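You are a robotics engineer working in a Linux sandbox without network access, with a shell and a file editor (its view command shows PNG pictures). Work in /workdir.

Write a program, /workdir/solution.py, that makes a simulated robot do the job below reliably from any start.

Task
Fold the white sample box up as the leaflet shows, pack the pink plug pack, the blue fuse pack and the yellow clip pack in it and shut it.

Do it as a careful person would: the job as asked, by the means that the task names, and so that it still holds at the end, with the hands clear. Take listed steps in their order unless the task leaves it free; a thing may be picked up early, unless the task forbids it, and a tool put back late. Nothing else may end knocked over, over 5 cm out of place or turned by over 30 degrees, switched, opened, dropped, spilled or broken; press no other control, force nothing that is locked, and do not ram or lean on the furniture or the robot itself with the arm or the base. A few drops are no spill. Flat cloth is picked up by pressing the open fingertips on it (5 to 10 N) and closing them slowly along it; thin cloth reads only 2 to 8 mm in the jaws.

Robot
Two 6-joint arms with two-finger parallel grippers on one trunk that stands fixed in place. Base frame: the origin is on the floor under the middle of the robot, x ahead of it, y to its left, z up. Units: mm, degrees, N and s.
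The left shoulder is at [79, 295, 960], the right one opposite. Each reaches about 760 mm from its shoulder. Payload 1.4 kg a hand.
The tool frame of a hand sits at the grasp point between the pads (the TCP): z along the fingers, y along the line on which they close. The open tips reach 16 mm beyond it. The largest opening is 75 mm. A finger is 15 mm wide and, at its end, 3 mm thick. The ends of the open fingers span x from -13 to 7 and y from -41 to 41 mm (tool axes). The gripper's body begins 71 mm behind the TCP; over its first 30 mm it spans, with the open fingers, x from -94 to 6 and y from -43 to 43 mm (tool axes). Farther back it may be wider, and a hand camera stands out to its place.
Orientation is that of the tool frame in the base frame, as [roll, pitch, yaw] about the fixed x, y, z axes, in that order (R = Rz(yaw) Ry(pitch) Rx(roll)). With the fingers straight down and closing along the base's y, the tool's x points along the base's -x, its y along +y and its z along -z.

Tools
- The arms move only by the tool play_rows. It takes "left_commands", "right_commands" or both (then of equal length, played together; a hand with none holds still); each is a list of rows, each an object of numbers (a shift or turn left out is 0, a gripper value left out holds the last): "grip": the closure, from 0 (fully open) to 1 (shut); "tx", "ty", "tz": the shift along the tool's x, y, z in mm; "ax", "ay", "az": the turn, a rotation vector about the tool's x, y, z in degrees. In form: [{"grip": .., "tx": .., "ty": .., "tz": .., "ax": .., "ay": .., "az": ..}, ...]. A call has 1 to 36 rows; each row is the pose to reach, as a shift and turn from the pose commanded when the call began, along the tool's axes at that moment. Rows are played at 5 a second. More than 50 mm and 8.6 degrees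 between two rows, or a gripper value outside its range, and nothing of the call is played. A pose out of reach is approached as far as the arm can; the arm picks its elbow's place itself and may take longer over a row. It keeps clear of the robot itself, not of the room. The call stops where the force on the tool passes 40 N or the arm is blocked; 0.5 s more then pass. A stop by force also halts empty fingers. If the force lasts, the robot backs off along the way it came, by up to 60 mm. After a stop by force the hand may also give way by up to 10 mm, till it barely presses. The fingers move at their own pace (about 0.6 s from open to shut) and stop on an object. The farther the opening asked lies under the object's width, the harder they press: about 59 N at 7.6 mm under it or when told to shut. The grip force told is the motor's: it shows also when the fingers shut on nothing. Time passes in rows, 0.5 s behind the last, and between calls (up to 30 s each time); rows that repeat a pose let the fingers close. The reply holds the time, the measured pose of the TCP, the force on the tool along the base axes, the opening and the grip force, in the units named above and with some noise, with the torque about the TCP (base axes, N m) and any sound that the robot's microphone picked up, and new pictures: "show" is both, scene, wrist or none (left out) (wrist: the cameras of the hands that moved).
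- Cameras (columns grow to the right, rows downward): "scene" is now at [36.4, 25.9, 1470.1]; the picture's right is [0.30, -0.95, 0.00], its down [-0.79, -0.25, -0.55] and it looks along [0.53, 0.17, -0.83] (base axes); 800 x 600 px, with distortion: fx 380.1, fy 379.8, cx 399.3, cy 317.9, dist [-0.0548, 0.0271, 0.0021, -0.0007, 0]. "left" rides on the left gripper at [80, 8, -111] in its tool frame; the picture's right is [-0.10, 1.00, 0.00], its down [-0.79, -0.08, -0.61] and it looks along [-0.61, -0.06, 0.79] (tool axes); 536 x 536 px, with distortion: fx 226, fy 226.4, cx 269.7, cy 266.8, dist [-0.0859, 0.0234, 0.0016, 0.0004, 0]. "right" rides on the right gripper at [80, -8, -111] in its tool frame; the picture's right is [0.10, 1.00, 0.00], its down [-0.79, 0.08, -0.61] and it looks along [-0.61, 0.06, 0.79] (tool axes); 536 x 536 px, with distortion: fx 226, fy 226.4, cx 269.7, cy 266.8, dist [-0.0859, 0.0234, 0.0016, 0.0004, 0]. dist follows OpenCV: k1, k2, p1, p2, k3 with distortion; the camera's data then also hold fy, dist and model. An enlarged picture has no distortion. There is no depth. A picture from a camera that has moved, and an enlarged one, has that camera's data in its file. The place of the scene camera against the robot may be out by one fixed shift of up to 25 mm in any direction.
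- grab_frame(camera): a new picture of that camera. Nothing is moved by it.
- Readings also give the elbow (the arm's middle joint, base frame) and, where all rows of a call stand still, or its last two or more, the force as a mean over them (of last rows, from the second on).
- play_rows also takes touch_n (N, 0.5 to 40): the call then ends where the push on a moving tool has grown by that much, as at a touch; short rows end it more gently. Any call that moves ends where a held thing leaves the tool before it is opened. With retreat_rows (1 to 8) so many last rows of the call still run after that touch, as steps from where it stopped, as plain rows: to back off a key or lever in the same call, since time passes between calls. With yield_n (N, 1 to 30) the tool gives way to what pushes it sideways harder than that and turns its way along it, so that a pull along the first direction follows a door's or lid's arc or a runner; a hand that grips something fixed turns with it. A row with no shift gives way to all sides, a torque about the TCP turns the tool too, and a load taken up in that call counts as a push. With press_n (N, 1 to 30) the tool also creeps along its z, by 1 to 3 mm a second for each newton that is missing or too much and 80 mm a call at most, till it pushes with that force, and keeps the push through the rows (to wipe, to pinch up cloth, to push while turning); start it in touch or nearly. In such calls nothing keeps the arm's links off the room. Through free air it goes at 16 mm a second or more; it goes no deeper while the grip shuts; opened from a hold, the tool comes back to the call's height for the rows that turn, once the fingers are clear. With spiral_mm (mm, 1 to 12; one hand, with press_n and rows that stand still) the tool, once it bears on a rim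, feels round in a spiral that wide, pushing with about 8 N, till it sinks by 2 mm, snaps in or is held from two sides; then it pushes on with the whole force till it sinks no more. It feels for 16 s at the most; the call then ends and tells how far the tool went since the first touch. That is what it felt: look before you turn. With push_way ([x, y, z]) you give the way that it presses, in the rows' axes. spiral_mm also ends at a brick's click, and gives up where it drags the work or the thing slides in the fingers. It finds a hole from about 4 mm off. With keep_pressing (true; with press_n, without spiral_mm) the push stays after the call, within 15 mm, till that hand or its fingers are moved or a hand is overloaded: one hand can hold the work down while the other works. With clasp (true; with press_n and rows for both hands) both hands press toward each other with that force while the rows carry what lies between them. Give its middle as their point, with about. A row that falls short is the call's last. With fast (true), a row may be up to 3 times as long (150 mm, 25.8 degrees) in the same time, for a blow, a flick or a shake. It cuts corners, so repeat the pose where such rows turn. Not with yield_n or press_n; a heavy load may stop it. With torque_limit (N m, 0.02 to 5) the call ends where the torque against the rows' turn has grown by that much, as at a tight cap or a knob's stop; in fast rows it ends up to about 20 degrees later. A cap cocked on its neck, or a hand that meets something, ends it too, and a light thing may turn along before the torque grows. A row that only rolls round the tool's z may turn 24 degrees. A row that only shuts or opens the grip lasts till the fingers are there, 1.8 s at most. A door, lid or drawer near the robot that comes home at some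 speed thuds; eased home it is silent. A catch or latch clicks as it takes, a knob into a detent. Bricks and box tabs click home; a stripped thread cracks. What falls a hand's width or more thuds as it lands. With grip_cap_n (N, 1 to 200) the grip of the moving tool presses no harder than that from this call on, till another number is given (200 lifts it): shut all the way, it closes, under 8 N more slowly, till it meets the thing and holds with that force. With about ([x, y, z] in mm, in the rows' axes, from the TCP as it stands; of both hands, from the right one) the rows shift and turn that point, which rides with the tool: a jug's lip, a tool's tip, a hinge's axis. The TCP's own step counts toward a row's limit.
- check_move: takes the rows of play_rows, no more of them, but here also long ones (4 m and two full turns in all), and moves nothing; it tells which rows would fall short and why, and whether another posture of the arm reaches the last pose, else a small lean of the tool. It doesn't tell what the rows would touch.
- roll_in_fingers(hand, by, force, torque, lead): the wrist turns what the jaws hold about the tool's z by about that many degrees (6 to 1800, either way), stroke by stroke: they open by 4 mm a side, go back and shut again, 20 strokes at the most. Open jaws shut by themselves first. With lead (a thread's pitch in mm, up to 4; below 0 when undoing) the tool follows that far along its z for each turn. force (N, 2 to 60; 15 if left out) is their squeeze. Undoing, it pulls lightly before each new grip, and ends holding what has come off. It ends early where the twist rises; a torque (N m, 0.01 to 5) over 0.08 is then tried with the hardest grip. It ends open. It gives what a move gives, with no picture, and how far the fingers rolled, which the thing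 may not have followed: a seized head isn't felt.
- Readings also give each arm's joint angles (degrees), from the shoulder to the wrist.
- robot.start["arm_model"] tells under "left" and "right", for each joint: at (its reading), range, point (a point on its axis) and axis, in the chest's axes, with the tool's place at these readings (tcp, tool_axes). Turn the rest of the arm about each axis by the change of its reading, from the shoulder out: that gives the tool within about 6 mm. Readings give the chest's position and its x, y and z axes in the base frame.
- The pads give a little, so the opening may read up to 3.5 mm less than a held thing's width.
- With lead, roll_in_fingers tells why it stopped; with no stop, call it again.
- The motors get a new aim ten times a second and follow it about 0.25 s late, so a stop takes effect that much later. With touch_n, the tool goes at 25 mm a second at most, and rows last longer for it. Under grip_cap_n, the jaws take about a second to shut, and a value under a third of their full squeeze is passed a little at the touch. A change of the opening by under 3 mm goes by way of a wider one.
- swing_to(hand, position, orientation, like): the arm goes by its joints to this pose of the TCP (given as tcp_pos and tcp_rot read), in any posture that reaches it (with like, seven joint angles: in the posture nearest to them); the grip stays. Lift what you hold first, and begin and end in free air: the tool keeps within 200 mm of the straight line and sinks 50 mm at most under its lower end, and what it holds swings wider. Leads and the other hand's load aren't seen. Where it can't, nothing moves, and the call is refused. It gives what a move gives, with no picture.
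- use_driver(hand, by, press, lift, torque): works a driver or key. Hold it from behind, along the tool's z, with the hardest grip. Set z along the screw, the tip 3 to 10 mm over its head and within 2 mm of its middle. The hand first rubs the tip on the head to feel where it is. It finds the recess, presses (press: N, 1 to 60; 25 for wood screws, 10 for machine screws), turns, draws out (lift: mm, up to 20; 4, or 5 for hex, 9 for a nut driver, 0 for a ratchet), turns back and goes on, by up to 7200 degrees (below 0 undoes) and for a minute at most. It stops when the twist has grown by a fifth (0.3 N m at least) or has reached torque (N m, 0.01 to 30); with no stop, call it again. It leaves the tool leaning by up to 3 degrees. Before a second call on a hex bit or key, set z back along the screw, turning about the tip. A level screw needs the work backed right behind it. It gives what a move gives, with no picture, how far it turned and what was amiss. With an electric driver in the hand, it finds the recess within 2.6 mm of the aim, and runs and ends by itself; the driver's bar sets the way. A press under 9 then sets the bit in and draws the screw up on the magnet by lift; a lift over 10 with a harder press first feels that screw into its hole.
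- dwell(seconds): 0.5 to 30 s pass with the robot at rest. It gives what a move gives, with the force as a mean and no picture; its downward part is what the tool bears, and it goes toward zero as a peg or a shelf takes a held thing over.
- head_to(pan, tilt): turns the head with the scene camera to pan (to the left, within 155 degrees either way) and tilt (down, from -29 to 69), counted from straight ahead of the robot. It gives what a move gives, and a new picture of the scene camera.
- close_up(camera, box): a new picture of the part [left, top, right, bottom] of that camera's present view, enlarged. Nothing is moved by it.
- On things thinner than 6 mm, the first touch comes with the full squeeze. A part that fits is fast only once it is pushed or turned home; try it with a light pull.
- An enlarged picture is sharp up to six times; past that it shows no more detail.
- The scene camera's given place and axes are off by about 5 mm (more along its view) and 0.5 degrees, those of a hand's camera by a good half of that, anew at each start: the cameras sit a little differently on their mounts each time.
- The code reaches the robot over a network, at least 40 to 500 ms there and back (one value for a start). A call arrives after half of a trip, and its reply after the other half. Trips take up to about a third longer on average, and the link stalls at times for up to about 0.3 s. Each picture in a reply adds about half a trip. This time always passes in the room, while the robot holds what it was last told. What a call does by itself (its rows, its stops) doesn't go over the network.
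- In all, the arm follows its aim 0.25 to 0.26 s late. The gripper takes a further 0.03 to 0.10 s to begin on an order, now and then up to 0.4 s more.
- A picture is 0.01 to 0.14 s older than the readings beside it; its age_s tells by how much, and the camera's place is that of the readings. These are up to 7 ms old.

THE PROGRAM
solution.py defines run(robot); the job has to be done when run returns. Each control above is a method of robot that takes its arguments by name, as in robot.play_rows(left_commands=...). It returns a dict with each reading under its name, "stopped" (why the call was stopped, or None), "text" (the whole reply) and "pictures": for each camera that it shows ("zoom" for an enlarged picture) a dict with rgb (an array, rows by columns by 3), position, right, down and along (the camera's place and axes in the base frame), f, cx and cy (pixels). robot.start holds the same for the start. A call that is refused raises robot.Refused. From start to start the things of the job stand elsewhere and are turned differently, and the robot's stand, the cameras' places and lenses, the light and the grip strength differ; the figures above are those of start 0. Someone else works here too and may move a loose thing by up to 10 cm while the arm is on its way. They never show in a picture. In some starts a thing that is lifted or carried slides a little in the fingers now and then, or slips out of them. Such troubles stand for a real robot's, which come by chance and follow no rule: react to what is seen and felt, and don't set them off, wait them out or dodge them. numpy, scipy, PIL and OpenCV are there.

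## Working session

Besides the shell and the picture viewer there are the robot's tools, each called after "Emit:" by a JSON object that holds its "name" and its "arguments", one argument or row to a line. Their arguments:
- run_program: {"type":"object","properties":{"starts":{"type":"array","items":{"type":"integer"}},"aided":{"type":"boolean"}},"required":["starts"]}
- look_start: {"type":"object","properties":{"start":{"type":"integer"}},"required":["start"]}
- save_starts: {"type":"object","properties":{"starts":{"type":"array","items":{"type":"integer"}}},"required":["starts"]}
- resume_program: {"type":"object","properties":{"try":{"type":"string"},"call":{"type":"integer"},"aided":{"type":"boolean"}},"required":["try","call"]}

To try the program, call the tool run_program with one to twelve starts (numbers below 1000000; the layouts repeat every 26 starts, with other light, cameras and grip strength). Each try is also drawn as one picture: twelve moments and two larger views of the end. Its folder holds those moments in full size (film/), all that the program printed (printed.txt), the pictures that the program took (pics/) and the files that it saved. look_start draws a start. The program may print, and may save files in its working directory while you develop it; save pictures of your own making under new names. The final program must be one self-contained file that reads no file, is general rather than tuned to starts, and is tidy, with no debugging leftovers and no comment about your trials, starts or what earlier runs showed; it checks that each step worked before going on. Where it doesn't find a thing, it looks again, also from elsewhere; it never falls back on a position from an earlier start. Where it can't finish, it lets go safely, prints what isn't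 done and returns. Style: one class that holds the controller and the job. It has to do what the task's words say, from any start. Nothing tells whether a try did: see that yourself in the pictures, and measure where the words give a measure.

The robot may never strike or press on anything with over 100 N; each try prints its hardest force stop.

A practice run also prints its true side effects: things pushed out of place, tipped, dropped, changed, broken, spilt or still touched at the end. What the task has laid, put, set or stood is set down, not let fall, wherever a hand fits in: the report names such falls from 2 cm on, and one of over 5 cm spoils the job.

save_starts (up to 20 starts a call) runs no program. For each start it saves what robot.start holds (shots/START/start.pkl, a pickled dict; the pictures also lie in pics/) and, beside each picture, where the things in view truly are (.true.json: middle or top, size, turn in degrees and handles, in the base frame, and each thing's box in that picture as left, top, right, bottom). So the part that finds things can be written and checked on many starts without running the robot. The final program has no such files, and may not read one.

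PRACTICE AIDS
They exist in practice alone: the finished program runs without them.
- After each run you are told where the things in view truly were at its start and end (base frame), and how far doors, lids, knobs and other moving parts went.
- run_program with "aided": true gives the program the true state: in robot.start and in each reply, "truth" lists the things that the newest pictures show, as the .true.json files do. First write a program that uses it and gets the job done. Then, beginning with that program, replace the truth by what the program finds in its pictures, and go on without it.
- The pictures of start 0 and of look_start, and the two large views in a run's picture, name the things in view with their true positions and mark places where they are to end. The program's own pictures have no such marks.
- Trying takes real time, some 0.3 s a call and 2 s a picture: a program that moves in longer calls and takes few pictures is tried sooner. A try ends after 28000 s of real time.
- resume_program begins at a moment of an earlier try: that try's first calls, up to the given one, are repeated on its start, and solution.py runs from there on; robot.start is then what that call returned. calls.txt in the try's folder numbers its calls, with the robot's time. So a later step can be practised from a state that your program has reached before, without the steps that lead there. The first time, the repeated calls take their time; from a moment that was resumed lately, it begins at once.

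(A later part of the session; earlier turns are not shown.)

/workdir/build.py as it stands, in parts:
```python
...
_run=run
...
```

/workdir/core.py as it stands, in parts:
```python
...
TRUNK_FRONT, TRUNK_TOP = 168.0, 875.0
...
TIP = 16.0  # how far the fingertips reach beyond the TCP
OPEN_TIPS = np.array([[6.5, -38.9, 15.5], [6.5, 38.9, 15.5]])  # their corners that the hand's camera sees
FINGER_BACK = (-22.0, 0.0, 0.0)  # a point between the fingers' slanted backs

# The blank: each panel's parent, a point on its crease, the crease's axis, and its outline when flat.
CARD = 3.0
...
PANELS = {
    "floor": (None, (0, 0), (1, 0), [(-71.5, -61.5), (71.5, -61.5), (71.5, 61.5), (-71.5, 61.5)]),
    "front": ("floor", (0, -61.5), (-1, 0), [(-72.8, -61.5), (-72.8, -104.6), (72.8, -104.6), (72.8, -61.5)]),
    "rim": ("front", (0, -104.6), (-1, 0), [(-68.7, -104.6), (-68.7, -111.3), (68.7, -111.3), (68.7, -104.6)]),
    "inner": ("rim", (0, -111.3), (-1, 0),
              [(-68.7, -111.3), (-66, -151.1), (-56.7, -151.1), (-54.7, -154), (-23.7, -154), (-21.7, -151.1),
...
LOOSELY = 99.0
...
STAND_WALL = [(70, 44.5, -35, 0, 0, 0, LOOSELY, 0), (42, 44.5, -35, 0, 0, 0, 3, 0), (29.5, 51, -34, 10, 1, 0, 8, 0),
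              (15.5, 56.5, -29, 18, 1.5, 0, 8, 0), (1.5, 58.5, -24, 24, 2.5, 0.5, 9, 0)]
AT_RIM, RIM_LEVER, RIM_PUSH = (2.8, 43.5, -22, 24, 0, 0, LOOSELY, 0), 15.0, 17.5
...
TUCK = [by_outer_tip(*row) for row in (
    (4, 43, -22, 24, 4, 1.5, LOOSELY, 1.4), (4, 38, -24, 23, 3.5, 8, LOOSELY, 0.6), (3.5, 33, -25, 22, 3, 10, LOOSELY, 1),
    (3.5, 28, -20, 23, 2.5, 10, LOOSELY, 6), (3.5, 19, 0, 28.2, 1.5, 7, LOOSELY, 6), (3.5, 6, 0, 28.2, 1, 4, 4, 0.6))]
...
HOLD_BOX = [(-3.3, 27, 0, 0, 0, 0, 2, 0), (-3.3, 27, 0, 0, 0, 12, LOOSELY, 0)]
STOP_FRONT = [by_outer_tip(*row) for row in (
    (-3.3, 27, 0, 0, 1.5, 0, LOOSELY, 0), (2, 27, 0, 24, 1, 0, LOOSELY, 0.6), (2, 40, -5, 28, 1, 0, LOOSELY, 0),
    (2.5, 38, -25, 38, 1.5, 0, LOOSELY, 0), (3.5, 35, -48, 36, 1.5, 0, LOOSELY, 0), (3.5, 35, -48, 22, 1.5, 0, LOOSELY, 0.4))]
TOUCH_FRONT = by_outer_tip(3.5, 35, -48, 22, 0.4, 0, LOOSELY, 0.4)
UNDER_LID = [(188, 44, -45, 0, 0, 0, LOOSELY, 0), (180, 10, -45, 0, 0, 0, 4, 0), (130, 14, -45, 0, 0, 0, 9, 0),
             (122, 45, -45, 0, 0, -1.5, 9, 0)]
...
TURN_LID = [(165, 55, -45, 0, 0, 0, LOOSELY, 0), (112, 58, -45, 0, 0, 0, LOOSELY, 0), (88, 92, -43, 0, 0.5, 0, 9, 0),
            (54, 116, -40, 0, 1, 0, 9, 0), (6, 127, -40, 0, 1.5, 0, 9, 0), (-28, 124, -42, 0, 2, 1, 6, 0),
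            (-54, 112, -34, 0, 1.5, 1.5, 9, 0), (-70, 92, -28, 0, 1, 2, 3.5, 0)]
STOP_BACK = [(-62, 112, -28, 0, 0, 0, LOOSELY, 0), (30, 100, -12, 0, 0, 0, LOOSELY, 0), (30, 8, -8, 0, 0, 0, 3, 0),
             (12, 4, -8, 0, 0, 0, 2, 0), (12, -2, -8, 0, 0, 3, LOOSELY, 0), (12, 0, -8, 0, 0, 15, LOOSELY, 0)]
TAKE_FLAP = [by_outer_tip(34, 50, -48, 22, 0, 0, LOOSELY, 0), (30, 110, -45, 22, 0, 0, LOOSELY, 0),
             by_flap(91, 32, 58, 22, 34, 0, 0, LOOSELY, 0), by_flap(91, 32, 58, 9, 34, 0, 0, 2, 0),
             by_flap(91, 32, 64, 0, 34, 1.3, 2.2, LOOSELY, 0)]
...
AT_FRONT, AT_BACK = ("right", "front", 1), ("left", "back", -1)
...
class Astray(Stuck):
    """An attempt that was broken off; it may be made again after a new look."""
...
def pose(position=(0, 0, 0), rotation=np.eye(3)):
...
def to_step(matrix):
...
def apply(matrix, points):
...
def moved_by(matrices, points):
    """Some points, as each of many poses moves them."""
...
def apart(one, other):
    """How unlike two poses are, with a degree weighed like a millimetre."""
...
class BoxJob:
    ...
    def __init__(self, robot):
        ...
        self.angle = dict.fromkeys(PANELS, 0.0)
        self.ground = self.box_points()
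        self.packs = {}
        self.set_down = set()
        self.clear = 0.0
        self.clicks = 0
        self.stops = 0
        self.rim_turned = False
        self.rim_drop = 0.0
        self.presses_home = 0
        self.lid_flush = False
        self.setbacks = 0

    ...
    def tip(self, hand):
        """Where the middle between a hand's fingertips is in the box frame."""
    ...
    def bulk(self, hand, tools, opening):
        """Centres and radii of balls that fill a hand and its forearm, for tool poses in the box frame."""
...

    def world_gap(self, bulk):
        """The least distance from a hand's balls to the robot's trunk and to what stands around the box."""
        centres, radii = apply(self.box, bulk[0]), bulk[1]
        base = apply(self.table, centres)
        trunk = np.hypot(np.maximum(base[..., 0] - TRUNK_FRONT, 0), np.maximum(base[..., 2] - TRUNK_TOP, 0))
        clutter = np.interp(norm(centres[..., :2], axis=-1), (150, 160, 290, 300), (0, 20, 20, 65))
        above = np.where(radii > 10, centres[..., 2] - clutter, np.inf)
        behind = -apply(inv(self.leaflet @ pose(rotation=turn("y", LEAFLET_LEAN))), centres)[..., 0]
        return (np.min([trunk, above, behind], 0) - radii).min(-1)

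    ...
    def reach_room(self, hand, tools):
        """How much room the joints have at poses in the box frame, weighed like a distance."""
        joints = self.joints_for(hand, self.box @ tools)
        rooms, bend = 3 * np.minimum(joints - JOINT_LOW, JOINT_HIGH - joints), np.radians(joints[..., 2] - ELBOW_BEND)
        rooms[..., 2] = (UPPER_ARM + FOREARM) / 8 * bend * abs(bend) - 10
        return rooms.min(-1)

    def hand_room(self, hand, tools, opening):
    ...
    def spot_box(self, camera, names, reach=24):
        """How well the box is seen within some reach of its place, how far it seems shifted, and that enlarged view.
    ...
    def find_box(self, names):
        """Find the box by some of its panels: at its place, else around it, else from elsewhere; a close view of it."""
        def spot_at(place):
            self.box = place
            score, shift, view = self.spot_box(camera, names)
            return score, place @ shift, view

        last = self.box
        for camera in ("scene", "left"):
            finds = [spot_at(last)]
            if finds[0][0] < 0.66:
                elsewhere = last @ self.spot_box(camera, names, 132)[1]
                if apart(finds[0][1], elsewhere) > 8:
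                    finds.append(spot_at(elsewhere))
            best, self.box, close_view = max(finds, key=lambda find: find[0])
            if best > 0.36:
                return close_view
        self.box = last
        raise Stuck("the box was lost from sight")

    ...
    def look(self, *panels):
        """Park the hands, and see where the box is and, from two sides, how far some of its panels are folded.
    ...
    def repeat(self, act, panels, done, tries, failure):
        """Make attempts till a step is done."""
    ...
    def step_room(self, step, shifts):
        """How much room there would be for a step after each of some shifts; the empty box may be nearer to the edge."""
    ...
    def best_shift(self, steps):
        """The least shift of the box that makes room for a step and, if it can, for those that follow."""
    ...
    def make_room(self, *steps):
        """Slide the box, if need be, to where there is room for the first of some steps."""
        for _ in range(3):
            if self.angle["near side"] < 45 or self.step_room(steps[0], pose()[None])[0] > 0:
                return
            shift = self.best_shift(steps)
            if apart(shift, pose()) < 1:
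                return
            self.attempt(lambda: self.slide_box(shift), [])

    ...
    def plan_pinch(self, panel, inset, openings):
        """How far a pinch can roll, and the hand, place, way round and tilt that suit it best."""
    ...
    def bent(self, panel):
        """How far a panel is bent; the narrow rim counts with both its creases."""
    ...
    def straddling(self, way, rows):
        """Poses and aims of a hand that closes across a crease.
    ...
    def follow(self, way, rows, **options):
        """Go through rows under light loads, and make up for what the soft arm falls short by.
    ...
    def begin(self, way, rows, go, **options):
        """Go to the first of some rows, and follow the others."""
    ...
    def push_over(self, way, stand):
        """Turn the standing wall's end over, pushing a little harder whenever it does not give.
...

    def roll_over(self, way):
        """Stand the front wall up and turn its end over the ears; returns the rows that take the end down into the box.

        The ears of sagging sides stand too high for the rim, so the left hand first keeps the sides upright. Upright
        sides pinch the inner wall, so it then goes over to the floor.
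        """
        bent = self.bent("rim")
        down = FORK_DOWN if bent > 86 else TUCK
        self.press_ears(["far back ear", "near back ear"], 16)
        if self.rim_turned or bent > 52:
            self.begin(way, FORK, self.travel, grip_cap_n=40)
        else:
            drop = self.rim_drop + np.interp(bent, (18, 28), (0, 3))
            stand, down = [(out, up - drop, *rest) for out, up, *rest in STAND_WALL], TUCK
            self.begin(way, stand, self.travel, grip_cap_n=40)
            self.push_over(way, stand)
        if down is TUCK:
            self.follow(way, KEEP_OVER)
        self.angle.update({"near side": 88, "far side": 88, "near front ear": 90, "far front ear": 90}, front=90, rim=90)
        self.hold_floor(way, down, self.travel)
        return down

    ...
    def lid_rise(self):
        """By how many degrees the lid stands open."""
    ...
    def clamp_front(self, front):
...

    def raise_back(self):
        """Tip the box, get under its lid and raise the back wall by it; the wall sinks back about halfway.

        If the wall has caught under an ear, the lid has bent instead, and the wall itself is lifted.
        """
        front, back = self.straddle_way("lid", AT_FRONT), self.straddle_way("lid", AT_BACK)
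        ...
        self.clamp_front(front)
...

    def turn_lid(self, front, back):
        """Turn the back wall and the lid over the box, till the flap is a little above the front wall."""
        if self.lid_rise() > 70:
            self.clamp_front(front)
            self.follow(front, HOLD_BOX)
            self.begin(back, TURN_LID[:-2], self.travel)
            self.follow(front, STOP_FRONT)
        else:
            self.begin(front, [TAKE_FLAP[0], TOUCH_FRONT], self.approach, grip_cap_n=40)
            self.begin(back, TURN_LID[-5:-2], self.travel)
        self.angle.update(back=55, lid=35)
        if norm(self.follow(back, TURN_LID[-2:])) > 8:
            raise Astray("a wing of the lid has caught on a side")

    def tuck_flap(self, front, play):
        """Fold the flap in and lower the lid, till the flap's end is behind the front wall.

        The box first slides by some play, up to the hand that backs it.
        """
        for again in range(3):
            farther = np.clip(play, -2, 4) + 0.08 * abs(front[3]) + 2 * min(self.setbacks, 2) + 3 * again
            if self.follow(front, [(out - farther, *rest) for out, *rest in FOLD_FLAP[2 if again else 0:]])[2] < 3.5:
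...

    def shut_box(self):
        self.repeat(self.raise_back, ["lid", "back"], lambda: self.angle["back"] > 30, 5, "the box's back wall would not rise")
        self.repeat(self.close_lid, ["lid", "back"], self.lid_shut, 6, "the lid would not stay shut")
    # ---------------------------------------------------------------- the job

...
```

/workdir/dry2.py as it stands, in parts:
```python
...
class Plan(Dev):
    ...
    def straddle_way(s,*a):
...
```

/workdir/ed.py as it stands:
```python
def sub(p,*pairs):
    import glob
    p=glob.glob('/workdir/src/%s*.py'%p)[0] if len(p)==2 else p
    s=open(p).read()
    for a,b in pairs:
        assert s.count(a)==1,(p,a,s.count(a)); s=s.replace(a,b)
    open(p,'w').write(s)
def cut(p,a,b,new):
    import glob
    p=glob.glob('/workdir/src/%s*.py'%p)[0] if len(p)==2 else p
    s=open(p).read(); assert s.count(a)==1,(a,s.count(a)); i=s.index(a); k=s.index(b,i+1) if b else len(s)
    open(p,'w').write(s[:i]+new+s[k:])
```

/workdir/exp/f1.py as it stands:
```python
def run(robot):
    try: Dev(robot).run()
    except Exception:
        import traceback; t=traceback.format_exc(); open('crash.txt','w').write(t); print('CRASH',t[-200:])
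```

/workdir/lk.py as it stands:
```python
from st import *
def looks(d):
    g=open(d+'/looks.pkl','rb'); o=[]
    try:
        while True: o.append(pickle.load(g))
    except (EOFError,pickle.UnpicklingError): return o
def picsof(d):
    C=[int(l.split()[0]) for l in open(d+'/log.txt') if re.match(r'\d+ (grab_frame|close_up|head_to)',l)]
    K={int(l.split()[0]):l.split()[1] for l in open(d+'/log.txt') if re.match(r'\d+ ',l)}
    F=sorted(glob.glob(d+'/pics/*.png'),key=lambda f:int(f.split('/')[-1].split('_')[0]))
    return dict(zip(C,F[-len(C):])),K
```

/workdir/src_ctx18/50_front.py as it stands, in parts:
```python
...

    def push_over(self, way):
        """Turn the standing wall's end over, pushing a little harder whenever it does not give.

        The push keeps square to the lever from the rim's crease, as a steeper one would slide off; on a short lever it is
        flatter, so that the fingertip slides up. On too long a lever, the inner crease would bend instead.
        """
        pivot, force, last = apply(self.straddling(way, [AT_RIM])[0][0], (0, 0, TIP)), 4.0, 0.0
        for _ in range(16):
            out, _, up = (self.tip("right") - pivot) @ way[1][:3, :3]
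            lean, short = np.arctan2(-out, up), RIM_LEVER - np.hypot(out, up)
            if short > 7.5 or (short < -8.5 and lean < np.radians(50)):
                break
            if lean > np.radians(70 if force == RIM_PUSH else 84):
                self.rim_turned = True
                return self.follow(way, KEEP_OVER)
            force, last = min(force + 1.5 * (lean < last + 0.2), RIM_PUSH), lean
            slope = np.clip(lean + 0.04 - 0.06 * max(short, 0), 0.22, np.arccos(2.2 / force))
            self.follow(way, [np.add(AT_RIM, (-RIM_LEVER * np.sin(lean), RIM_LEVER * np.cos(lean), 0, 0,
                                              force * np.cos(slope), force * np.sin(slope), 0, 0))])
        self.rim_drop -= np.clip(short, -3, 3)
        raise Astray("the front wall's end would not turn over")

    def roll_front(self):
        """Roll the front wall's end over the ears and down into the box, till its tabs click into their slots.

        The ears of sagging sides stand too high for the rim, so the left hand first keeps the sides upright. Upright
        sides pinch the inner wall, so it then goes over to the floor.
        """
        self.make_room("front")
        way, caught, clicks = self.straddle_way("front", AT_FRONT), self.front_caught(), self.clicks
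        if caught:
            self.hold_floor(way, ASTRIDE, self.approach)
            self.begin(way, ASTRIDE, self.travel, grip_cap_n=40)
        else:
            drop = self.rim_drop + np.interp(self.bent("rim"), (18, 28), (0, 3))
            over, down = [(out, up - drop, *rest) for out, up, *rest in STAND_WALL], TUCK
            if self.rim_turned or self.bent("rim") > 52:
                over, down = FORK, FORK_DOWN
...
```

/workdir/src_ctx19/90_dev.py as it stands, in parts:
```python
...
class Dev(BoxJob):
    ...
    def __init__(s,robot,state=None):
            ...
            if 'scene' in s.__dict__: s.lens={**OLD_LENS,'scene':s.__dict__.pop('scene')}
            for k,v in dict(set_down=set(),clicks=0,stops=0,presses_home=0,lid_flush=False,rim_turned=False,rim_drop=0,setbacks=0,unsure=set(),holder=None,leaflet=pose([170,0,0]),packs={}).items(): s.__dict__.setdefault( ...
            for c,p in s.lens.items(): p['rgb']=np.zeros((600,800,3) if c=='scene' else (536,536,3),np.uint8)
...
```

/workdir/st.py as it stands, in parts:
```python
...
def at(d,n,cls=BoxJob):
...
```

View /tmp/m.png

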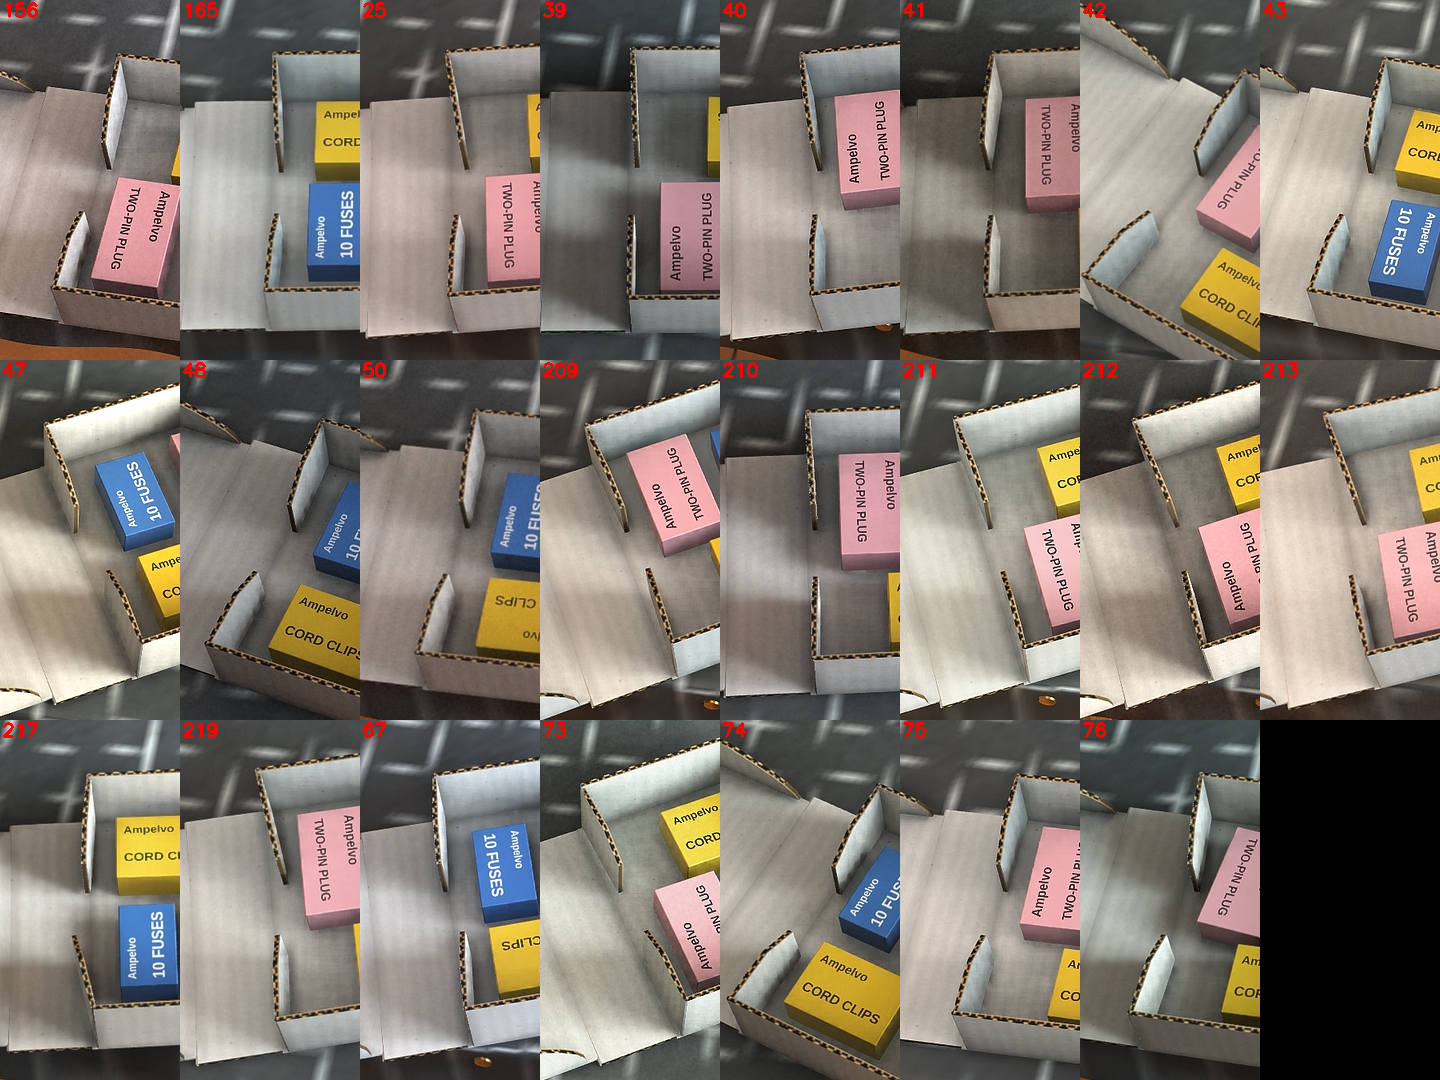

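```bash
cd /workdir; for d in runs/082_start*; do echo "$d: $(tail -1 $d/printed.txt | cut -c1-160)"; done; grep -l "meet the robot" runs/08[12]*/log.txt; grep -h 'LOOK\|ASTRAY' runs/082_start212/log.txt | cut -c1-100 | tail -22
```

```text
runs/082_start209: The box is folded, packed and shut.
runs/082_start210: The box is folded, packed and shut.
runs/082_start211: The box is folded, packed and shut.
runs/082_start212: Stopped: the box was lost from sight. Not done: shutting the box.
runs/082_start213: The box is folded, packed and shut.
runs/082_start217: Stopped: the lid would not stay shut. Not done: shutting the box.
runs/082_start219: The box is folded, packed and shut.
runs/082_start67: The box is folded, packed and shut.
runs/082_start73: The box is folded, packed and shut.
runs/082_start74: The box is folded, packed and shut.
runs/082_start75: The box is folded, packed and shut.
runs/082_start76: Stopped: the box was lost from sight. Not done: shutting the box.
runs/082_start212/log.txt
# 343 LOOK t1027/1282/170 0.79 0.18 c0.56 [-58.7   2.6   7. ] FW=94 
# 352 LOOK t1051/1315/177 0.78 0.25 c0.62 [-63.4  -1.3   9.6] flap=-3 
# 361 LOOK t1074/1350/183 0.78 0.25 c0.62 [-65.1  -3.4  10.6] flap=-2 
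# 370 LOOK t1095/1391/189 0.76 0.3 c0.62 [-65.4  -3.7  10.8] flap=-3 
# 379 LOOK t1118/1422/195 0.77 0.29 c0.62 [-65.5  -4.7  11. ] flap=-3 
# 388 LOOK t1140/1467/201 0.77 0.26 c0.62 [-65.4  -4.9  11.3] flap=-2 
# 397 LOOK t1162/1497/207 0.76 0.27 c0.62 [-65.4  -4.9  11.4] flap=-3 
# 406 LOOK t1183/1537/213 0.77 0.28 c0.62 [-65.3  -5.2  11.7] flap=-3 
# 415 LOOK t1206/1578/219 0.76 0.28 c0.62 [-65.1  -4.9  11.7] flap=-4 
# 424 LOOK t1228/1625/227 0.76 0.21 c0.62 [-64.8  -5.4  11.9] flap=-2 
# 433 LOOK t1251/1674/234 0.76 0.22 c0.62 [-64.5  -5.3  12. ] flap=-3 
# 442 LOOK t1275/1704/240 0.76 0.22 c0.62 [-64.2  -5.8  12.4] flap=-2 
# 451 LOOK t1297/1739/246 0.76 0.23 c0.62 [-64.1  -6.1  12.4] flap=-2 
# 460 LOOK t1320/1772/253 0.76 0.25 c0.62 [-63.9  -6.   12.5] flap=-4 
# 469 LOOK t1343/1817/261 0.76 0.24 c0.62 [-63.5  -6.2  12.6] flap=-3 
# 478 LOOK t1366/1853/268 0.76 0.23 c0.62 [-63.3  -6.2  12.7] flap=-3 
# 487 LOOK t1389/1890/275 0.76 0.18 c0.62 [-63.3  -6.2  12.8] flap=-3 
# 496 LOOK t1418/1923/281 0.8  [-47.5 -20.2  12.4]  
# 519 LOOK t1466/1982/292 0.75  [-47.5 -20.2  12.4]  
# 535 LOOK t1498/2021/298 0.74  [-46.6 -20.3  12.4]  
# 554 LOOK t1530/2059/303 0.73  [-46.3 -20.2  12.4]  
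# 589 LOOK t1590/2143/316 0.62 0.56 0.28 c0.55 [-47.2 -22.   12.2] back=43 lid=1 
```

```bash
cd /workdir; sed -n 90,162p src/90_dev.py | cut -c1-220; grep -h "meet the robot" runs/082_start212/log.txt | cut -c1-330 | head -3
```

```text
        if view[0].get('on hand'): s.say(s.robot.n,'  glance %.2f'%r[1],to_step(r[0])[[0,1,5]])
        return r
    def fit_arm(s,h):
        r=super().fit_arm(h); n=len(s.sightings[h])
        if n>4: s.say(s.robot.n,'  cal',h,n,len(s.tip_rays[h]),s.joint_error[h],'res',r[:6*n].reshape(-1,6).std(0),'sag',s.sag[h])
        return r
    def calibrated(s,h): return h in s.sighted_at if DRY else super().calibrated(h)
    def find_blank(s):
        if DRY: s.table=pose([458.36,42.52,750],turn('z',-4.73)); s.arm_base={h:inv(s.table) for h in HANDS}; s.scene_base=inv(s.table)
        else: super().find_blank()
        s.say('began',int(s.t0-BUILT),'table',to_step(s.table)[[0,1,2,5]])
    def spot_pack(s,view,name,within=np.inf,most_miss=2.4):
        if DRY and name in s.packs: return True
        r=super().spot_pack(view,name,within,most_miss)
        s.say(s.robot.n,'  pack',name[:4],within if within<99 else '',r and (to_step(inv(s.box)@s.packs[name][0])[[0,1,5]],s.packs[name][1])); return r
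    def slide_box(s,shift): s.say('  slide',to_step(shift)[[0,1,5]]); super().slide_box(shift)
    def plan_pinch(s,*a):
        top,way=super().plan_pinch(*a); s.say('  pinch',a[0],top,way and (way[0],way[1][:2,3],way[2:]),'inset %.0f'%a[1]); return top,way
    def straddle_way(s,*a):
        w=super().straddle_way(*a); s.say('  way',*a,w[3]); return w
    def attempt(s,act,panels):
        if LIMIT*60<time.time()-BUILT<4*3600: raise Stuck('wall clock limit')
        def told():
            try: act()
            except (Astray,s.robot.Refused) as e: s.say(s.robot.n,'  ASTRAY',type(e).__name__,str(e)[:200]); raise
        super().attempt(told,panels)
    def follow(s,way,rows,**k):
        s.say('  follow',way[0],np.array(rows[-1][:6])); s.verbose=2
        if DRY and tuple(rows[-1])==CLAMP[-1]: s.robot.r.block=8
        try:
            r=super().follow(way,rows,**k)
            if len(rows)>1: s.say('  off',r)
            return r
        finally: s.verbose=False
    def push_over(s,*a):
        try: super().push_over(*a)
        except Astray:
            if not DRY: raise
    def tuck_flap(s,front,play):
        s.say('  tuck play %.1f'%play)
        try: super().tuck_flap(front,play)
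        except Astray:
            if not DRY: raise
    def press_ears(s,ears,*a):
        s.say('  press',len(ears)); s.verbose=2*(len(ears)>1)
        try: super().press_ears(ears,*a)
        finally: s.verbose=False
    def carry(s,name,hand,grasp,width,goal):
        s.say('  carry',name,hand,width,'lean %.0f'%np.degrees(np.arccos(-grasp[2,2])),to_step(goal)[[0,1,5]]); s.verbose=1
        if DRY: s.robot.r.block=width
        super().carry(name,hand,grasp,width,goal)
        if DRY: s.robot.r.block=0
    def fit_angles(s,*a):
        if not DRY: super().fit_angles(*a)
    def fold_front(s):
        try: super().fold_front()
        except Stuck as e: s.say('FRONT FAILED',e); print('FRONT FAILED'); raise
    def stow(s,*a):
        try: super().stow(*a)
        except Stuck as e: s.say('PACK FAILED',e); print('PACK FAILED')
    def bend(s,n,*a):
        try: super().bend(n,*a)
        except Stuck as e:
            if 'side' in n or 'rim' in n: raise
            s.say('BEND FAILED',e); print('BEND FAILED',n)
    def shut_box(s):
        s.shown=['back','lid','flap','near wing','far wing']; super().shut_box()
    def clearness(s,*a): return 1 if DRY else super().clearness(*a)
    def snap(s,tag,c=(0,40,0),r=170):
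        p,_=s.enlarge(apply(s.box,np.array(c)+np.array([[r*.7,0,0],[-r*.7,0,0],[0,r,0],[0,-r,0]])))
        cv2.imwrite(f'snap_{s.robot.n:03d}_{tag}.jpg',p['rgb'][...,::-1])
DRY=False
OLD_LENS={'left': {'f': 226.0, 'cx': 269.7, 'cy': 266.8, 'fy': 226.4, 'dist': np.array([-0.0859,  0.0234,  0.0016,  0.0004,  0.    ])}, 'right': {'f': 226.0, 'cx': 269.7, 'cy': 266.8, 'fy': 226.4, 'dist': np.array([-0.08
347 play_rows 1043.1 [([-1.1, 5.5, 22.5], 67.0), ([1.4, -0.7, 0.5], 0.0)] ["left hand out of reach, approached as far as the arm can: row 1 (row 1: the arm would meet the robot's body; short by 10.0 mm and 2.0 degrees)"] 
355 play_rows 1065.2 [([-2.2, 3.2, 18.0], 74.7), ([-0.2, 0.0, -0.4], 0.0)] ["left hand out of reach, approached as far as the arm can: row 8 (row 8: the arm would meet the robot's body; short by 6.0 mm and 1.0 degrees)"] 
356 play_rows 1066.1 [([-1.0, 4.1, 17.2], 67.0), ([-0.6, -0.4, -0.3], 0.0)] ["left hand out of reach, approached as far as the arm can: row 1 (row 1: the arm would meet the robot's body; short by 35.0 mm and 6.0 degrees)"] 
```

```bash
cd /workdir; python3 build.py exp/f1.py; OMP_NUM_THREADS=1 OPENBLAS_NUM_THREADS=1 timeout 500 python3 dry2.py > /tmp/dry_before.txt; cat > /tmp/e.py <<'E'
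from ed import *
cut('25','        last = self.box\n        for camera in ("scene", "left"):','        self.box = last\n','''        last = self.box
        for camera, enough in (("scene", 0.36), ("left", 0.5), ("scene", 0.2)):
            finds = [spot_at(last)]
            if finds[0][0] < 0.66:
                elsewhere = last @ self.spot_box(camera, names, 132)[1]
                if apart(finds[0][1], elsewhere) > 8:
                    finds.append(spot_at(elsewhere))
            best, self.box, close_view = max(finds, key=lambda find: find[0])
            if best > enough - 0.14 * (len(finds) == 1):
                return close_view
''')
sub('25',('''        """Find the box by some of its panels: at its place, else around it, else from elsewhere; a close view of it."""
''','''        """Find the box by some of its panels: at its place, else around it, else from elsewhere; a close view of it.

        A faint match will do if the wide search comes to the same place.
        """
'''))
sub('15',('''    def world_gap(self, bulk):
''','''    def trunk_gap(self, points):
        """How far points of the box frame are from the robot's trunk."""
        x, _, z = np.moveaxis(apply(self.table @ self.box, points), -1, 0)
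        return np.hypot(np.maximum(x - TRUNK_FRONT, 0), np.maximum(z - TRUNK_TOP, 0))

    def world_gap(self, bulk):
'''),('''        base = apply(self.table, centres)
        trunk = np.hypot(np.maximum(base[..., 0] - TRUNK_FRONT, 0), np.maximum(base[..., 2] - TRUNK_TOP, 0))
''',''),('np.min([trunk, above, behind], 0)','np.min([self.trunk_gap(bulk[0]), above, behind], 0)'),
('''        """How much room the joints have at poses in the box frame, weighed like a distance."""
''','''        """How much room an arm has at poses in the box frame, in its joints and before the trunk, weighed like a distance."""
'''),
('        return rooms.min(-1)\n','        return np.minimum(rooms.min(-1), 3 * (self.trunk_gap(moved_by(tools, HAND_ENDS)).min(-1) - 15))\n'))
sub('00',('FINGER_BACK = (-22.0, 0.0, 0.0)  # a point between the fingers\' slanted backs\n','''FINGER_BACK = (-22.0, 0.0, 0.0)  # a point between the fingers' slanted backs
HAND_ENDS = [(88, 0, -122), (-79, 0, -86)]  # its camera, and the far end of the gripper's body
'''),
('        self.rim_drop = 0.0\n','        self.rim_slips = 0\n'),
('UNDER_LID = [','''PUSH_EAR = [(26, 62, -20, 0, 0, 0, LOOSELY, 0), (24, 28, -20, 0, 0, 0, 3, 0), (-5, 28, -20, 0, 0.3, 0, 2.5, 1),
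            (20, 30, -20, 0, 0, 0, LOOSELY, 0), (26, 62, -20, 0, 0, 0, LOOSELY, 0)]
UNDER_LID = ['''),
('STOP_BACK = [','''TURN_BENT_LID = [(135, 46, -45, 0, 0, 0, LOOSELY, 0), (66, 40, -45, 0, 0, 0, LOOSELY, 0), (38, 47, -42, 0, 1, 0, 9, 0),
                 (20, 54, -36, 0, 2.5, 0.5, 6, 0), (3, 58, -32, 0, 3, 1.5, 9, 0), (-16, 64, -30, 0, 2.5, 2.5, 9, 0),
                 (-45, 80, -28, 0, 1.5, 2, 9, 0), TURN_LID[-1]]
STOP_BACK = ['''))
sub('35',('''        """Slide the box, if need be, to where there is room for the first of some steps."""
''','''        """Slide the box, if need be, to where there is room for the first of some steps; more room after many setbacks."""
'''),('pose()[None])[0] > 0:','pose()[None])[0] > 2 * max(self.setbacks - 5, 0):'))
cut('50','    def push_over(','    def roll_over(','''    def push_over(self, way):
        """Turn the standing wall's end over, pushing a little harder whenever it does not give.

        The push keeps nearly square to the lever from the rim's crease; it is the flatter, the more often the fingertip has
        slid down rather than up. On too long a lever, the inner crease would bend instead.
        """
        pivot, force, last = apply(self.straddling(way, [AT_RIM])[0][0], (0, 0, TIP)), 4.0, 0.0
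        flatter, shortest = 0.07 + 0.1 * self.rim_slips, 3.5 + max(self.rim_slips, 0)
        for pushes in range(16):
            out, _, up = (self.tip("right") - pivot) @ way[1][:3, :3]
            lean, short = np.arctan2(-out, up), RIM_LEVER - np.hypot(out, up)
            if pushes and (short > (shortest if lean < np.radians(62) else 6.5) or (short < -10 and lean < np.radians(50))):
                break
            if lean > np.radians(70 if force == RIM_PUSH else 82):
                self.rim_turned = True
                return
            force, last = min(force + 1.5 * (lean < last + 0.2), RIM_PUSH), lean
            slope = np.clip(lean + 0.04 - flatter * np.cos(lean) - 0.06 * max(short, 0), 0.22, np.arccos(2.2 / force))
            self.follow(way, [np.add(AT_RIM, (-RIM_LEVER * np.sin(lean), RIM_LEVER * np.cos(lean), 0, 0,
                                              force * np.cos(slope), force * np.sin(slope), 0, 0))])
        self.rim_slips = np.clip(self.rim_slips + (1 if short > -5 else -1), -3, 3)

    def turn_rim(self, way):
        """Stand the wall up by its end and turn that over; a fingertip that slides off is set anew, higher or lower."""
        for again in range(4):
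            rise = 1.5 * self.rim_slips - np.interp(self.bent("rim"), (18, 28), (0, 3))
            stand = [(out, up + rise, *rest) for out, up, *rest in STAND_WALL]
            if again:
                self.follow(way, stand[-2:])
            else:
                self.begin(way, stand, self.travel, grip_cap_n=40)
            self.push_over(way)
            if self.rim_turned:
                return
        raise Astray("the front wall's end would not turn over")

''')
sub('50',('''            drop = self.rim_drop + np.interp(bent, (18, 28), (0, 3))
            stand, down = [(out, up - drop, *rest) for out, up, *rest in STAND_WALL], TUCK
            self.begin(way, stand, self.travel, grip_cap_n=40)
            self.push_over(way, stand)
''','''            self.turn_rim(way)
'''))
sub('70',('''    def raise_back(self):
''','''    def right_ear(self, ear):
        """Push a back ear in again that the fingers have nudged outward while packing; the back wall would catch under it."""
        def act():
            hand, crease, flip, tilt = self.straddle_way("lid", AT_BACK)
            self.begin((hand, pose([30 * np.sign(PANELS[ear][1][0]), 0, 0]) @ crease, flip, tilt), PUSH_EAR, self.approach)

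        self.look(ear)
        self.repeat(act, [ear], lambda: self.angle[ear] > 86.5, 2, None)
        self.angle[ear] = np.clip(self.angle[ear], 88, 98)

    def raise_back(self):
'''),
('''    def shut_box(self):
''','''    def shut_box(self):
        for ear in ("near back ear", "far back ear"):
            self.right_ear(ear)
'''))
cut('70','    def turn_lid(','    def tuck_flap(','''    def turn_lid(self, front, back):
        """Turn the back wall and the lid over the box, till the flap is a little above the front wall.

        A lid whose crease is bent already is pushed close to it, or the wall lags and the wings land on the ears.
        """
        last_rows = TURN_LID[-2:]
        if self.lid_rise() > 70:
            rows, clamped = (TURN_BENT_LID, 4) if self.angle["lid"] > 30 and self.setbacks % 2 == 0 else (TURN_LID, 6)
            self.clamp_front(front)
            self.follow(front, HOLD_BOX)
            self.begin(back, rows[:clamped], self.travel)
            self.follow(front, STOP_FRONT)
            last_rows = rows[clamped:]
        else:
            self.begin(front, [TAKE_FLAP[0], TOUCH_FRONT], self.approach, grip_cap_n=40)
            self.begin(back, TURN_LID[-5:-2], self.travel)
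        self.angle.update(back=55, lid=35)
        if norm(self.follow(back, last_rows)) > 8:
            raise Astray("a wing of the lid has caught")

''')
sub('90',('rim_drop=0,','rim_slips=0,'),('''    def push_over(s,*a):
        try: super().push_over(*a)
''','''    def turn_rim(s,*a):
        try: super().turn_rim(*a)
'''))
E
PYTHONPATH=$PYTHONPATH:. python3 /tmp/e.py; python3 build.py exp/f1.py; OMP_NUM_THREADS=1 OPENBLAS_NUM_THREADS=1 timeout 280 python3 dry2.py > /tmp/dry_after.txt; paste -d'\n' /tmp/dry_before.txt /tmp/dry_after.txt | cut -c1-400
```

```text
0: NS43 (NS top22 l0) FS-11 SLIDE[-36, -105, 0] >20 FS20 FBE27 NBE27 FFE27 NFE27 rim27 front12 tilt8 front12 tilt8 NW27 FW27 flap27 lid-9 SLIDE[0, -15, 6] >11 lid11 p5l lid11 b-3l lid11 y2l lid11 tilt32 tilt-24 tilt32 tilt-24 || end [422. 114. -18.] edge+56 34s sim998 
0: NS43 (NS top22 l0) FS-11 SLIDE[-36, -105, 0] >20 FS20 FBE27 NBE27 FFE27 NFE27 rim27 front12 tilt8 front12 tilt8 NW27 FW27 flap27 lid-9 SLIDE[0, -15, 6] >11 lid11 p5l lid11 b-3l lid11 y2l lid11 tilt32 tilt-24 tilt32 tilt-24 || end [422. 114. -18.] edge+56 40s sim998 
1: NS14 FS-6 SLIDE[-24, 0, 0] >18 FS18 FBE48 NBE49 FFE-8 SLIDE[-24, 15, 0] >12 NFE43 rim40 front17 tilt28 front17 tilt28 NW53 FW54 flap67 lid10 p3l lid10 b3l lid10 y-5r lid10 tilt32 tilt-8 tilt32 tilt-8 || end [473.  93.   6.] edge+98 32s sim1026 
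1: NS14 FS-6 SLIDE[-24, 0, 0] >18 FS18 FBE48 NBE49 FFE-8 SLIDE[-24, 15, 0] >12 NFE43 rim40 front17 tilt28 front17 tilt28 NW53 FW54 flap67 lid10 p3l lid10 b3l lid10 y-5r lid10 tilt32 tilt-8 tilt32 tilt-8 || end [473.  93.   6.] edge+98 44s sim1026 
2: NS75 FS39 FBE55 NBE57 FFE16 NFE43 rim33 front15 tilt8 front15 tilt8 NW71 FW78 flap78 lid66 p9r lid66 b4r lid66 y5r lid66 tilt12 tilt-8 tilt12 tilt-8 || end [434.  38.  10.] edge+113 31s sim944 
2: NS75 FS39 FBE55 NBE57 FFE16 NFE43 rim33 front15 tilt8 front15 tilt8 NW71 FW78 flap78 lid66 p9r lid66 b4r lid66 y5r lid66 tilt12 tilt-8 tilt12 tilt-8 || end [434.  38.  10.] edge+113 35s sim944 
3: NS73 FS48 FBE56 NBE65 FFE-12 SLIDE[-24, 15, 0] >12 NFE43 rim27 front23 tilt28 front23 tilt28 NW13 FW45 flap45 lid21 p-2r lid21 b4l lid21 y-0r lid21 tilt32 tilt-8 tilt32 tilt-8 || end [459. 115.  20.] edge+94 39s sim981 
3: NS73 FS48 FBE56 NBE65 FFE-12 SLIDE[-24, 15, 0] >12 NFE43 rim27 front23 tilt28 front23 tilt28 NW13 FW45 flap45 lid21 p-2r lid21 b4l lid21 y-0r lid21 tilt32 tilt-8 tilt32 tilt-8 || end [459. 115.  20.] edge+94 42s sim981 
4: NS82 FS82 FBE56 NBE65 FFE-11 SLIDE[-36, 0, 0] >16 NFE42 rim22 front12 tilt32 front12 tilt32 NW25 FW47 flap47 lid-3 SLIDE[-12, -15, 0] >15 lid15 p4l lid15 b1l lid15 y7l lid15 tilt32 tilt-8 tilt32 tilt-8 || end [422. 170.  16.] edge+83 41s sim985 
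4: NS82 FS82 FBE56 NBE65 FFE-11 SLIDE[-36, 0, 0] >16 NFE42 rim22 front12 tilt32 front12 tilt32 NW25 FW47 flap47 lid-3 SLIDE[-12, -15, 0] >15 lid15 p4l lid15 b1l lid15 y7l lid15 tilt32 tilt-8 tilt32 tilt-8 || end [422. 170.  16.] edge+83 46s sim984 
5: NS63 FS63 FBE56 NBE44 FFE14 NFE38 rim56 front9 tilt32 front9 tilt32 NW63 FW63 flap63 lid-7 SLIDE[-12, -15, 0] >11 lid11 p7l lid11 b-4r lid11 y4l lid11 tilt32 tilt-8 tilt32 tilt-8 || end [399. 160.  12.] edge+93 34s sim970 
5: NS63 FS63 FBE56 NBE44 FFE14 NFE38 rim56 front9 tilt32 front9 tilt32 NW63 FW63 flap63 lid-7 SLIDE[-12, -15, 0] >11 lid11 p7l lid11 b-4r lid11 y4l lid11 tilt32 tilt-8 tilt32 tilt-8 || end [399. 160.  12.] edge+93 41s sim971 
6: NS32 (NS top22 l0) FS4 FBE40 NBE63 FFE38 NFE40 rim9 front-8 SLIDE[12, 0, 6] >10 tilt32 front10 tilt32 NW23 (NW top22 l0) NW23 (NW top18 l0) FW-6 SLIDE[-24, -15, 0] >17 FW17 flap63 lid12 p4l lid12 b-2r lid12 y6l lid12 tilt32 tilt-24 tilt32 tilt-24 || end [455. 112. -15.] edge+94 41s sim1006 
6: NS32 (NS top22 l0) FS4 FBE40 NBE63 FFE38 NFE40 rim9 front-8 SLIDE[12, 0, 6] >10 tilt32 front10 tilt32 NW23 (NW top22 l0) NW23 (NW top18 l0) FW-6 SLIDE[-24, -15, 0] >17 FW17 flap63 lid12 p4l lid12 b-2r lid12 y6l lid12 tilt32 tilt-24 tilt32 tilt-24 || end [455. 112. -15.] edge+94 44s sim1006 
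7: NS55 FS20 FBE41 NBE54 FFE29 NFE46 rim43 front22 tilt8 front22 tilt8 NW14 (NW top22 l0) NW14 (NW top22 l0) FW11 flap112 lid85 p6r lid85 b-2r lid85 y5r lid85 tilt12 tilt-8 tilt12 tilt-8 || end [463.  39.  -5.] edge+137 29s sim996 
7: NS55 FS20 FBE41 NBE54 FFE29 NFE46 rim43 front22 tilt8 front22 tilt8 NW14 (NW top22 l0) NW14 (NW top22 l0) FW11 flap112 lid85 p6r lid85 b-2r lid85 y5r lid85 tilt12 tilt-8 tilt12 tilt-8 || end [463.  39.  -5.] edge+137 34s sim996 
8: NS105 FS85 FBE33 NBE58 FFE37 NFE44 rim45 front37 tilt8 front37 tilt8 NW38 FW34 flap105 lid90 p4r lid90 b5r lid90 y5r lid90 tilt8 tilt-12 tilt8 tilt-12 || end [415.  44. -18.] edge+137 33s sim962 
8: NS105 FS85 FBE33 NBE58 FFE37 NFE44 rim45 front37 tilt8 front37 tilt8 NW38 FW34 flap105 lid90 p4r lid90 b5r lid90 y5r lid90 tilt8 tilt-12 tilt8 tilt-12 || end [415.  44. -18.] edge+137 36s sim962 
9: NS54 FS18 FBE43 NBE54 FFE-71 SLIDE[-72, -30, 0] SLIDE[0, 15, -6] >7 NFE21 rim11 front14 tilt24 front14 tilt24 NW-37 SLIDE[0, 0, -12] >24 NW24 FW36 flap36 lid16 p1l lid16 b-4r lid16 y-0r lid16 tilt32 tilt-8 tilt32 tilt-8 || end [479. 107.   8.] edge+69 51s sim1021 
9: NS54 FS18 FBE43 NBE54 FFE-71 SLIDE[-72, -30, 0] SLIDE[0, 15, -6] >7 NFE21 rim11 front14 tilt24 front14 tilt24 NW-37 SLIDE[0, 0, -12] >24 NW24 FW36 flap36 lid16 p1l lid16 b-4r lid16 y-0r lid16 tilt32 tilt-8 tilt32 tilt-8 || end [479. 107.   8.] edge+69 53s sim1021 
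10: NS75 FS75 FBE56 NBE34 FFE41 NFE14 rim41 front20 tilt8 front20 tilt8 NW56 FW75 flap75 lid51 p7l lid51 b3r lid51 y4r lid51 tilt12 tilt-8 tilt12 tilt-8 || end [363. 131.  -7.] edge+101 36s sim920 
10: NS75 FS75 FBE56 NBE34 FFE41 NFE14 rim41 front20 tilt8 front20 tilt8 NW56 FW75 flap75 lid51 p7l lid51 b3r lid51 y4r lid51 tilt12 tilt-8 tilt12 tilt-8 || end [363. 131.  -7.] edge+101 36s sim915 
11: NS91 FS91 FBE56 NBE36 FFE-3 SLIDE[-24, 0, 0] >17 NFE37 rim44 front21 tilt24 front21 tilt24 NW67 FW67 flap67 lid32 p7l lid32 b-1l lid32 y5l lid32 tilt28 tilt-8 tilt28 tilt-8 || end [376. 175.  12.] edge+106 41s sim958 
11: NS91 FS91 FBE56 NBE36 FFE-3 SLIDE[-24, 0, 0] >17 NFE37 rim44 front21 tilt24 front21 tilt24 NW67 FW67 flap67 lid32 p7l lid32 b-1l lid32 y5l lid32 tilt28 tilt-8 tilt28 tilt-8 || end [376. 175.  12.] edge+106 45s sim960 
12: NS52 FS3 FBE41 NBE63 FFE7 NFE38 rim31 front-6 SLIDE[-12, -15, 12] >15 tilt32 front15 tilt32 NW73 FW74 flap74 lid2 p7l lid2 b2l lid2 y4l lid2 tilt32 tilt-8 tilt32 tilt-8 || end [496. 128.  13.] edge+113 37s sim1035 
12: NS52 FS3 FBE41 NBE63 FFE7 NFE38 rim31 front-6 SLIDE[-12, -15, 12] >15 tilt32 front15 tilt32 NW73 FW74 flap74 lid2 p7l lid2 b2l lid2 y4l lid2 tilt32 tilt-8 tilt32 tilt-8 || end [496. 128.  13.] edge+113 39s sim1035 
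```

```bash
cd /workdir; cat > /tmp/e.py <<'E'
from lk import *
for n in (343,400):
    j=at('runs/082_start212',n); j.setbacks=0; t=time.time()
    print('room',j.step_room('flap',pose()[None]))
    top,way=j.plan_pinch('flap',35.6,(70,60)); print(top,way and (way[0],way[1][:2,3],way[2:]))
    if n==343:
        s=j.best_shift(('flap','lid')); print(to_step(s)); j.box=j.box@s
        print('room',j.step_room('flap',pose()[None]),j.step_room('lid',pose()[None]))
        top,way=j.plan_pinch('flap',35.6,(70,60)); print(top,way and (way[0],way[1][:2,3],way[2:]),time.time()-t)
E
PYTHONPATH=$PYTHONPATH:. python3 /tmp/e.py; grep -h 'pinch flap' runs/082_start212/log.txt | head -3; cat build.py
```

```text
room [17.]
30 ('left', array([ 20. , 217.6]), (-1, -15))
[ 0.  0.  0.  0.  0. -6.]
room [24.4] [12.4]
30 ('left', array([  0. , 217.6]), (-1, 0)) 5.04363226890564
room [7.4]
-99 ('left', array([ 20. , 217.6]), (-1, 0))
#   pinch flap 30 ('left', array([ 20. , 217.6]), (-1, -15)) inset 36
#   pinch flap 30 ('left', array([ 20. , 217.6]), (-1, -15)) inset 36
#   pinch flap 30 ('left', array([ 38. , 217.6]), (-1, -30)) inset 36
import sys,glob,base64
parts=sorted(glob.glob('src/[0-8]*.py'))
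src=''.join(open(p).read() for p in parts)
if len(sys.argv)>1:
    src+='\n'+open('src/90_dev.py').read()
    src+='\nSTATE=%r\n'%(base64.b64encode(open(sys.argv[2],'rb').read()).decode() if len(sys.argv)>2 else None)
    import time; src+='BUILT=%d; LIMIT=62\n'%time.time()
    src+=open(sys.argv[1]).read()
    src+='''
_run=run
def run(robot):
    try: _run(robot)
    except Stuck as e: print('STUCK',e)
'''
else: src=src.rstrip()+'\n\n\ndef run(robot):\n    BoxJob(robot).run()\n'
compile(src,'solution.py','exec')
open('solution.py','w').write(src)
open('core.py','w').write(''.join(open(p).read() for p in parts))
```

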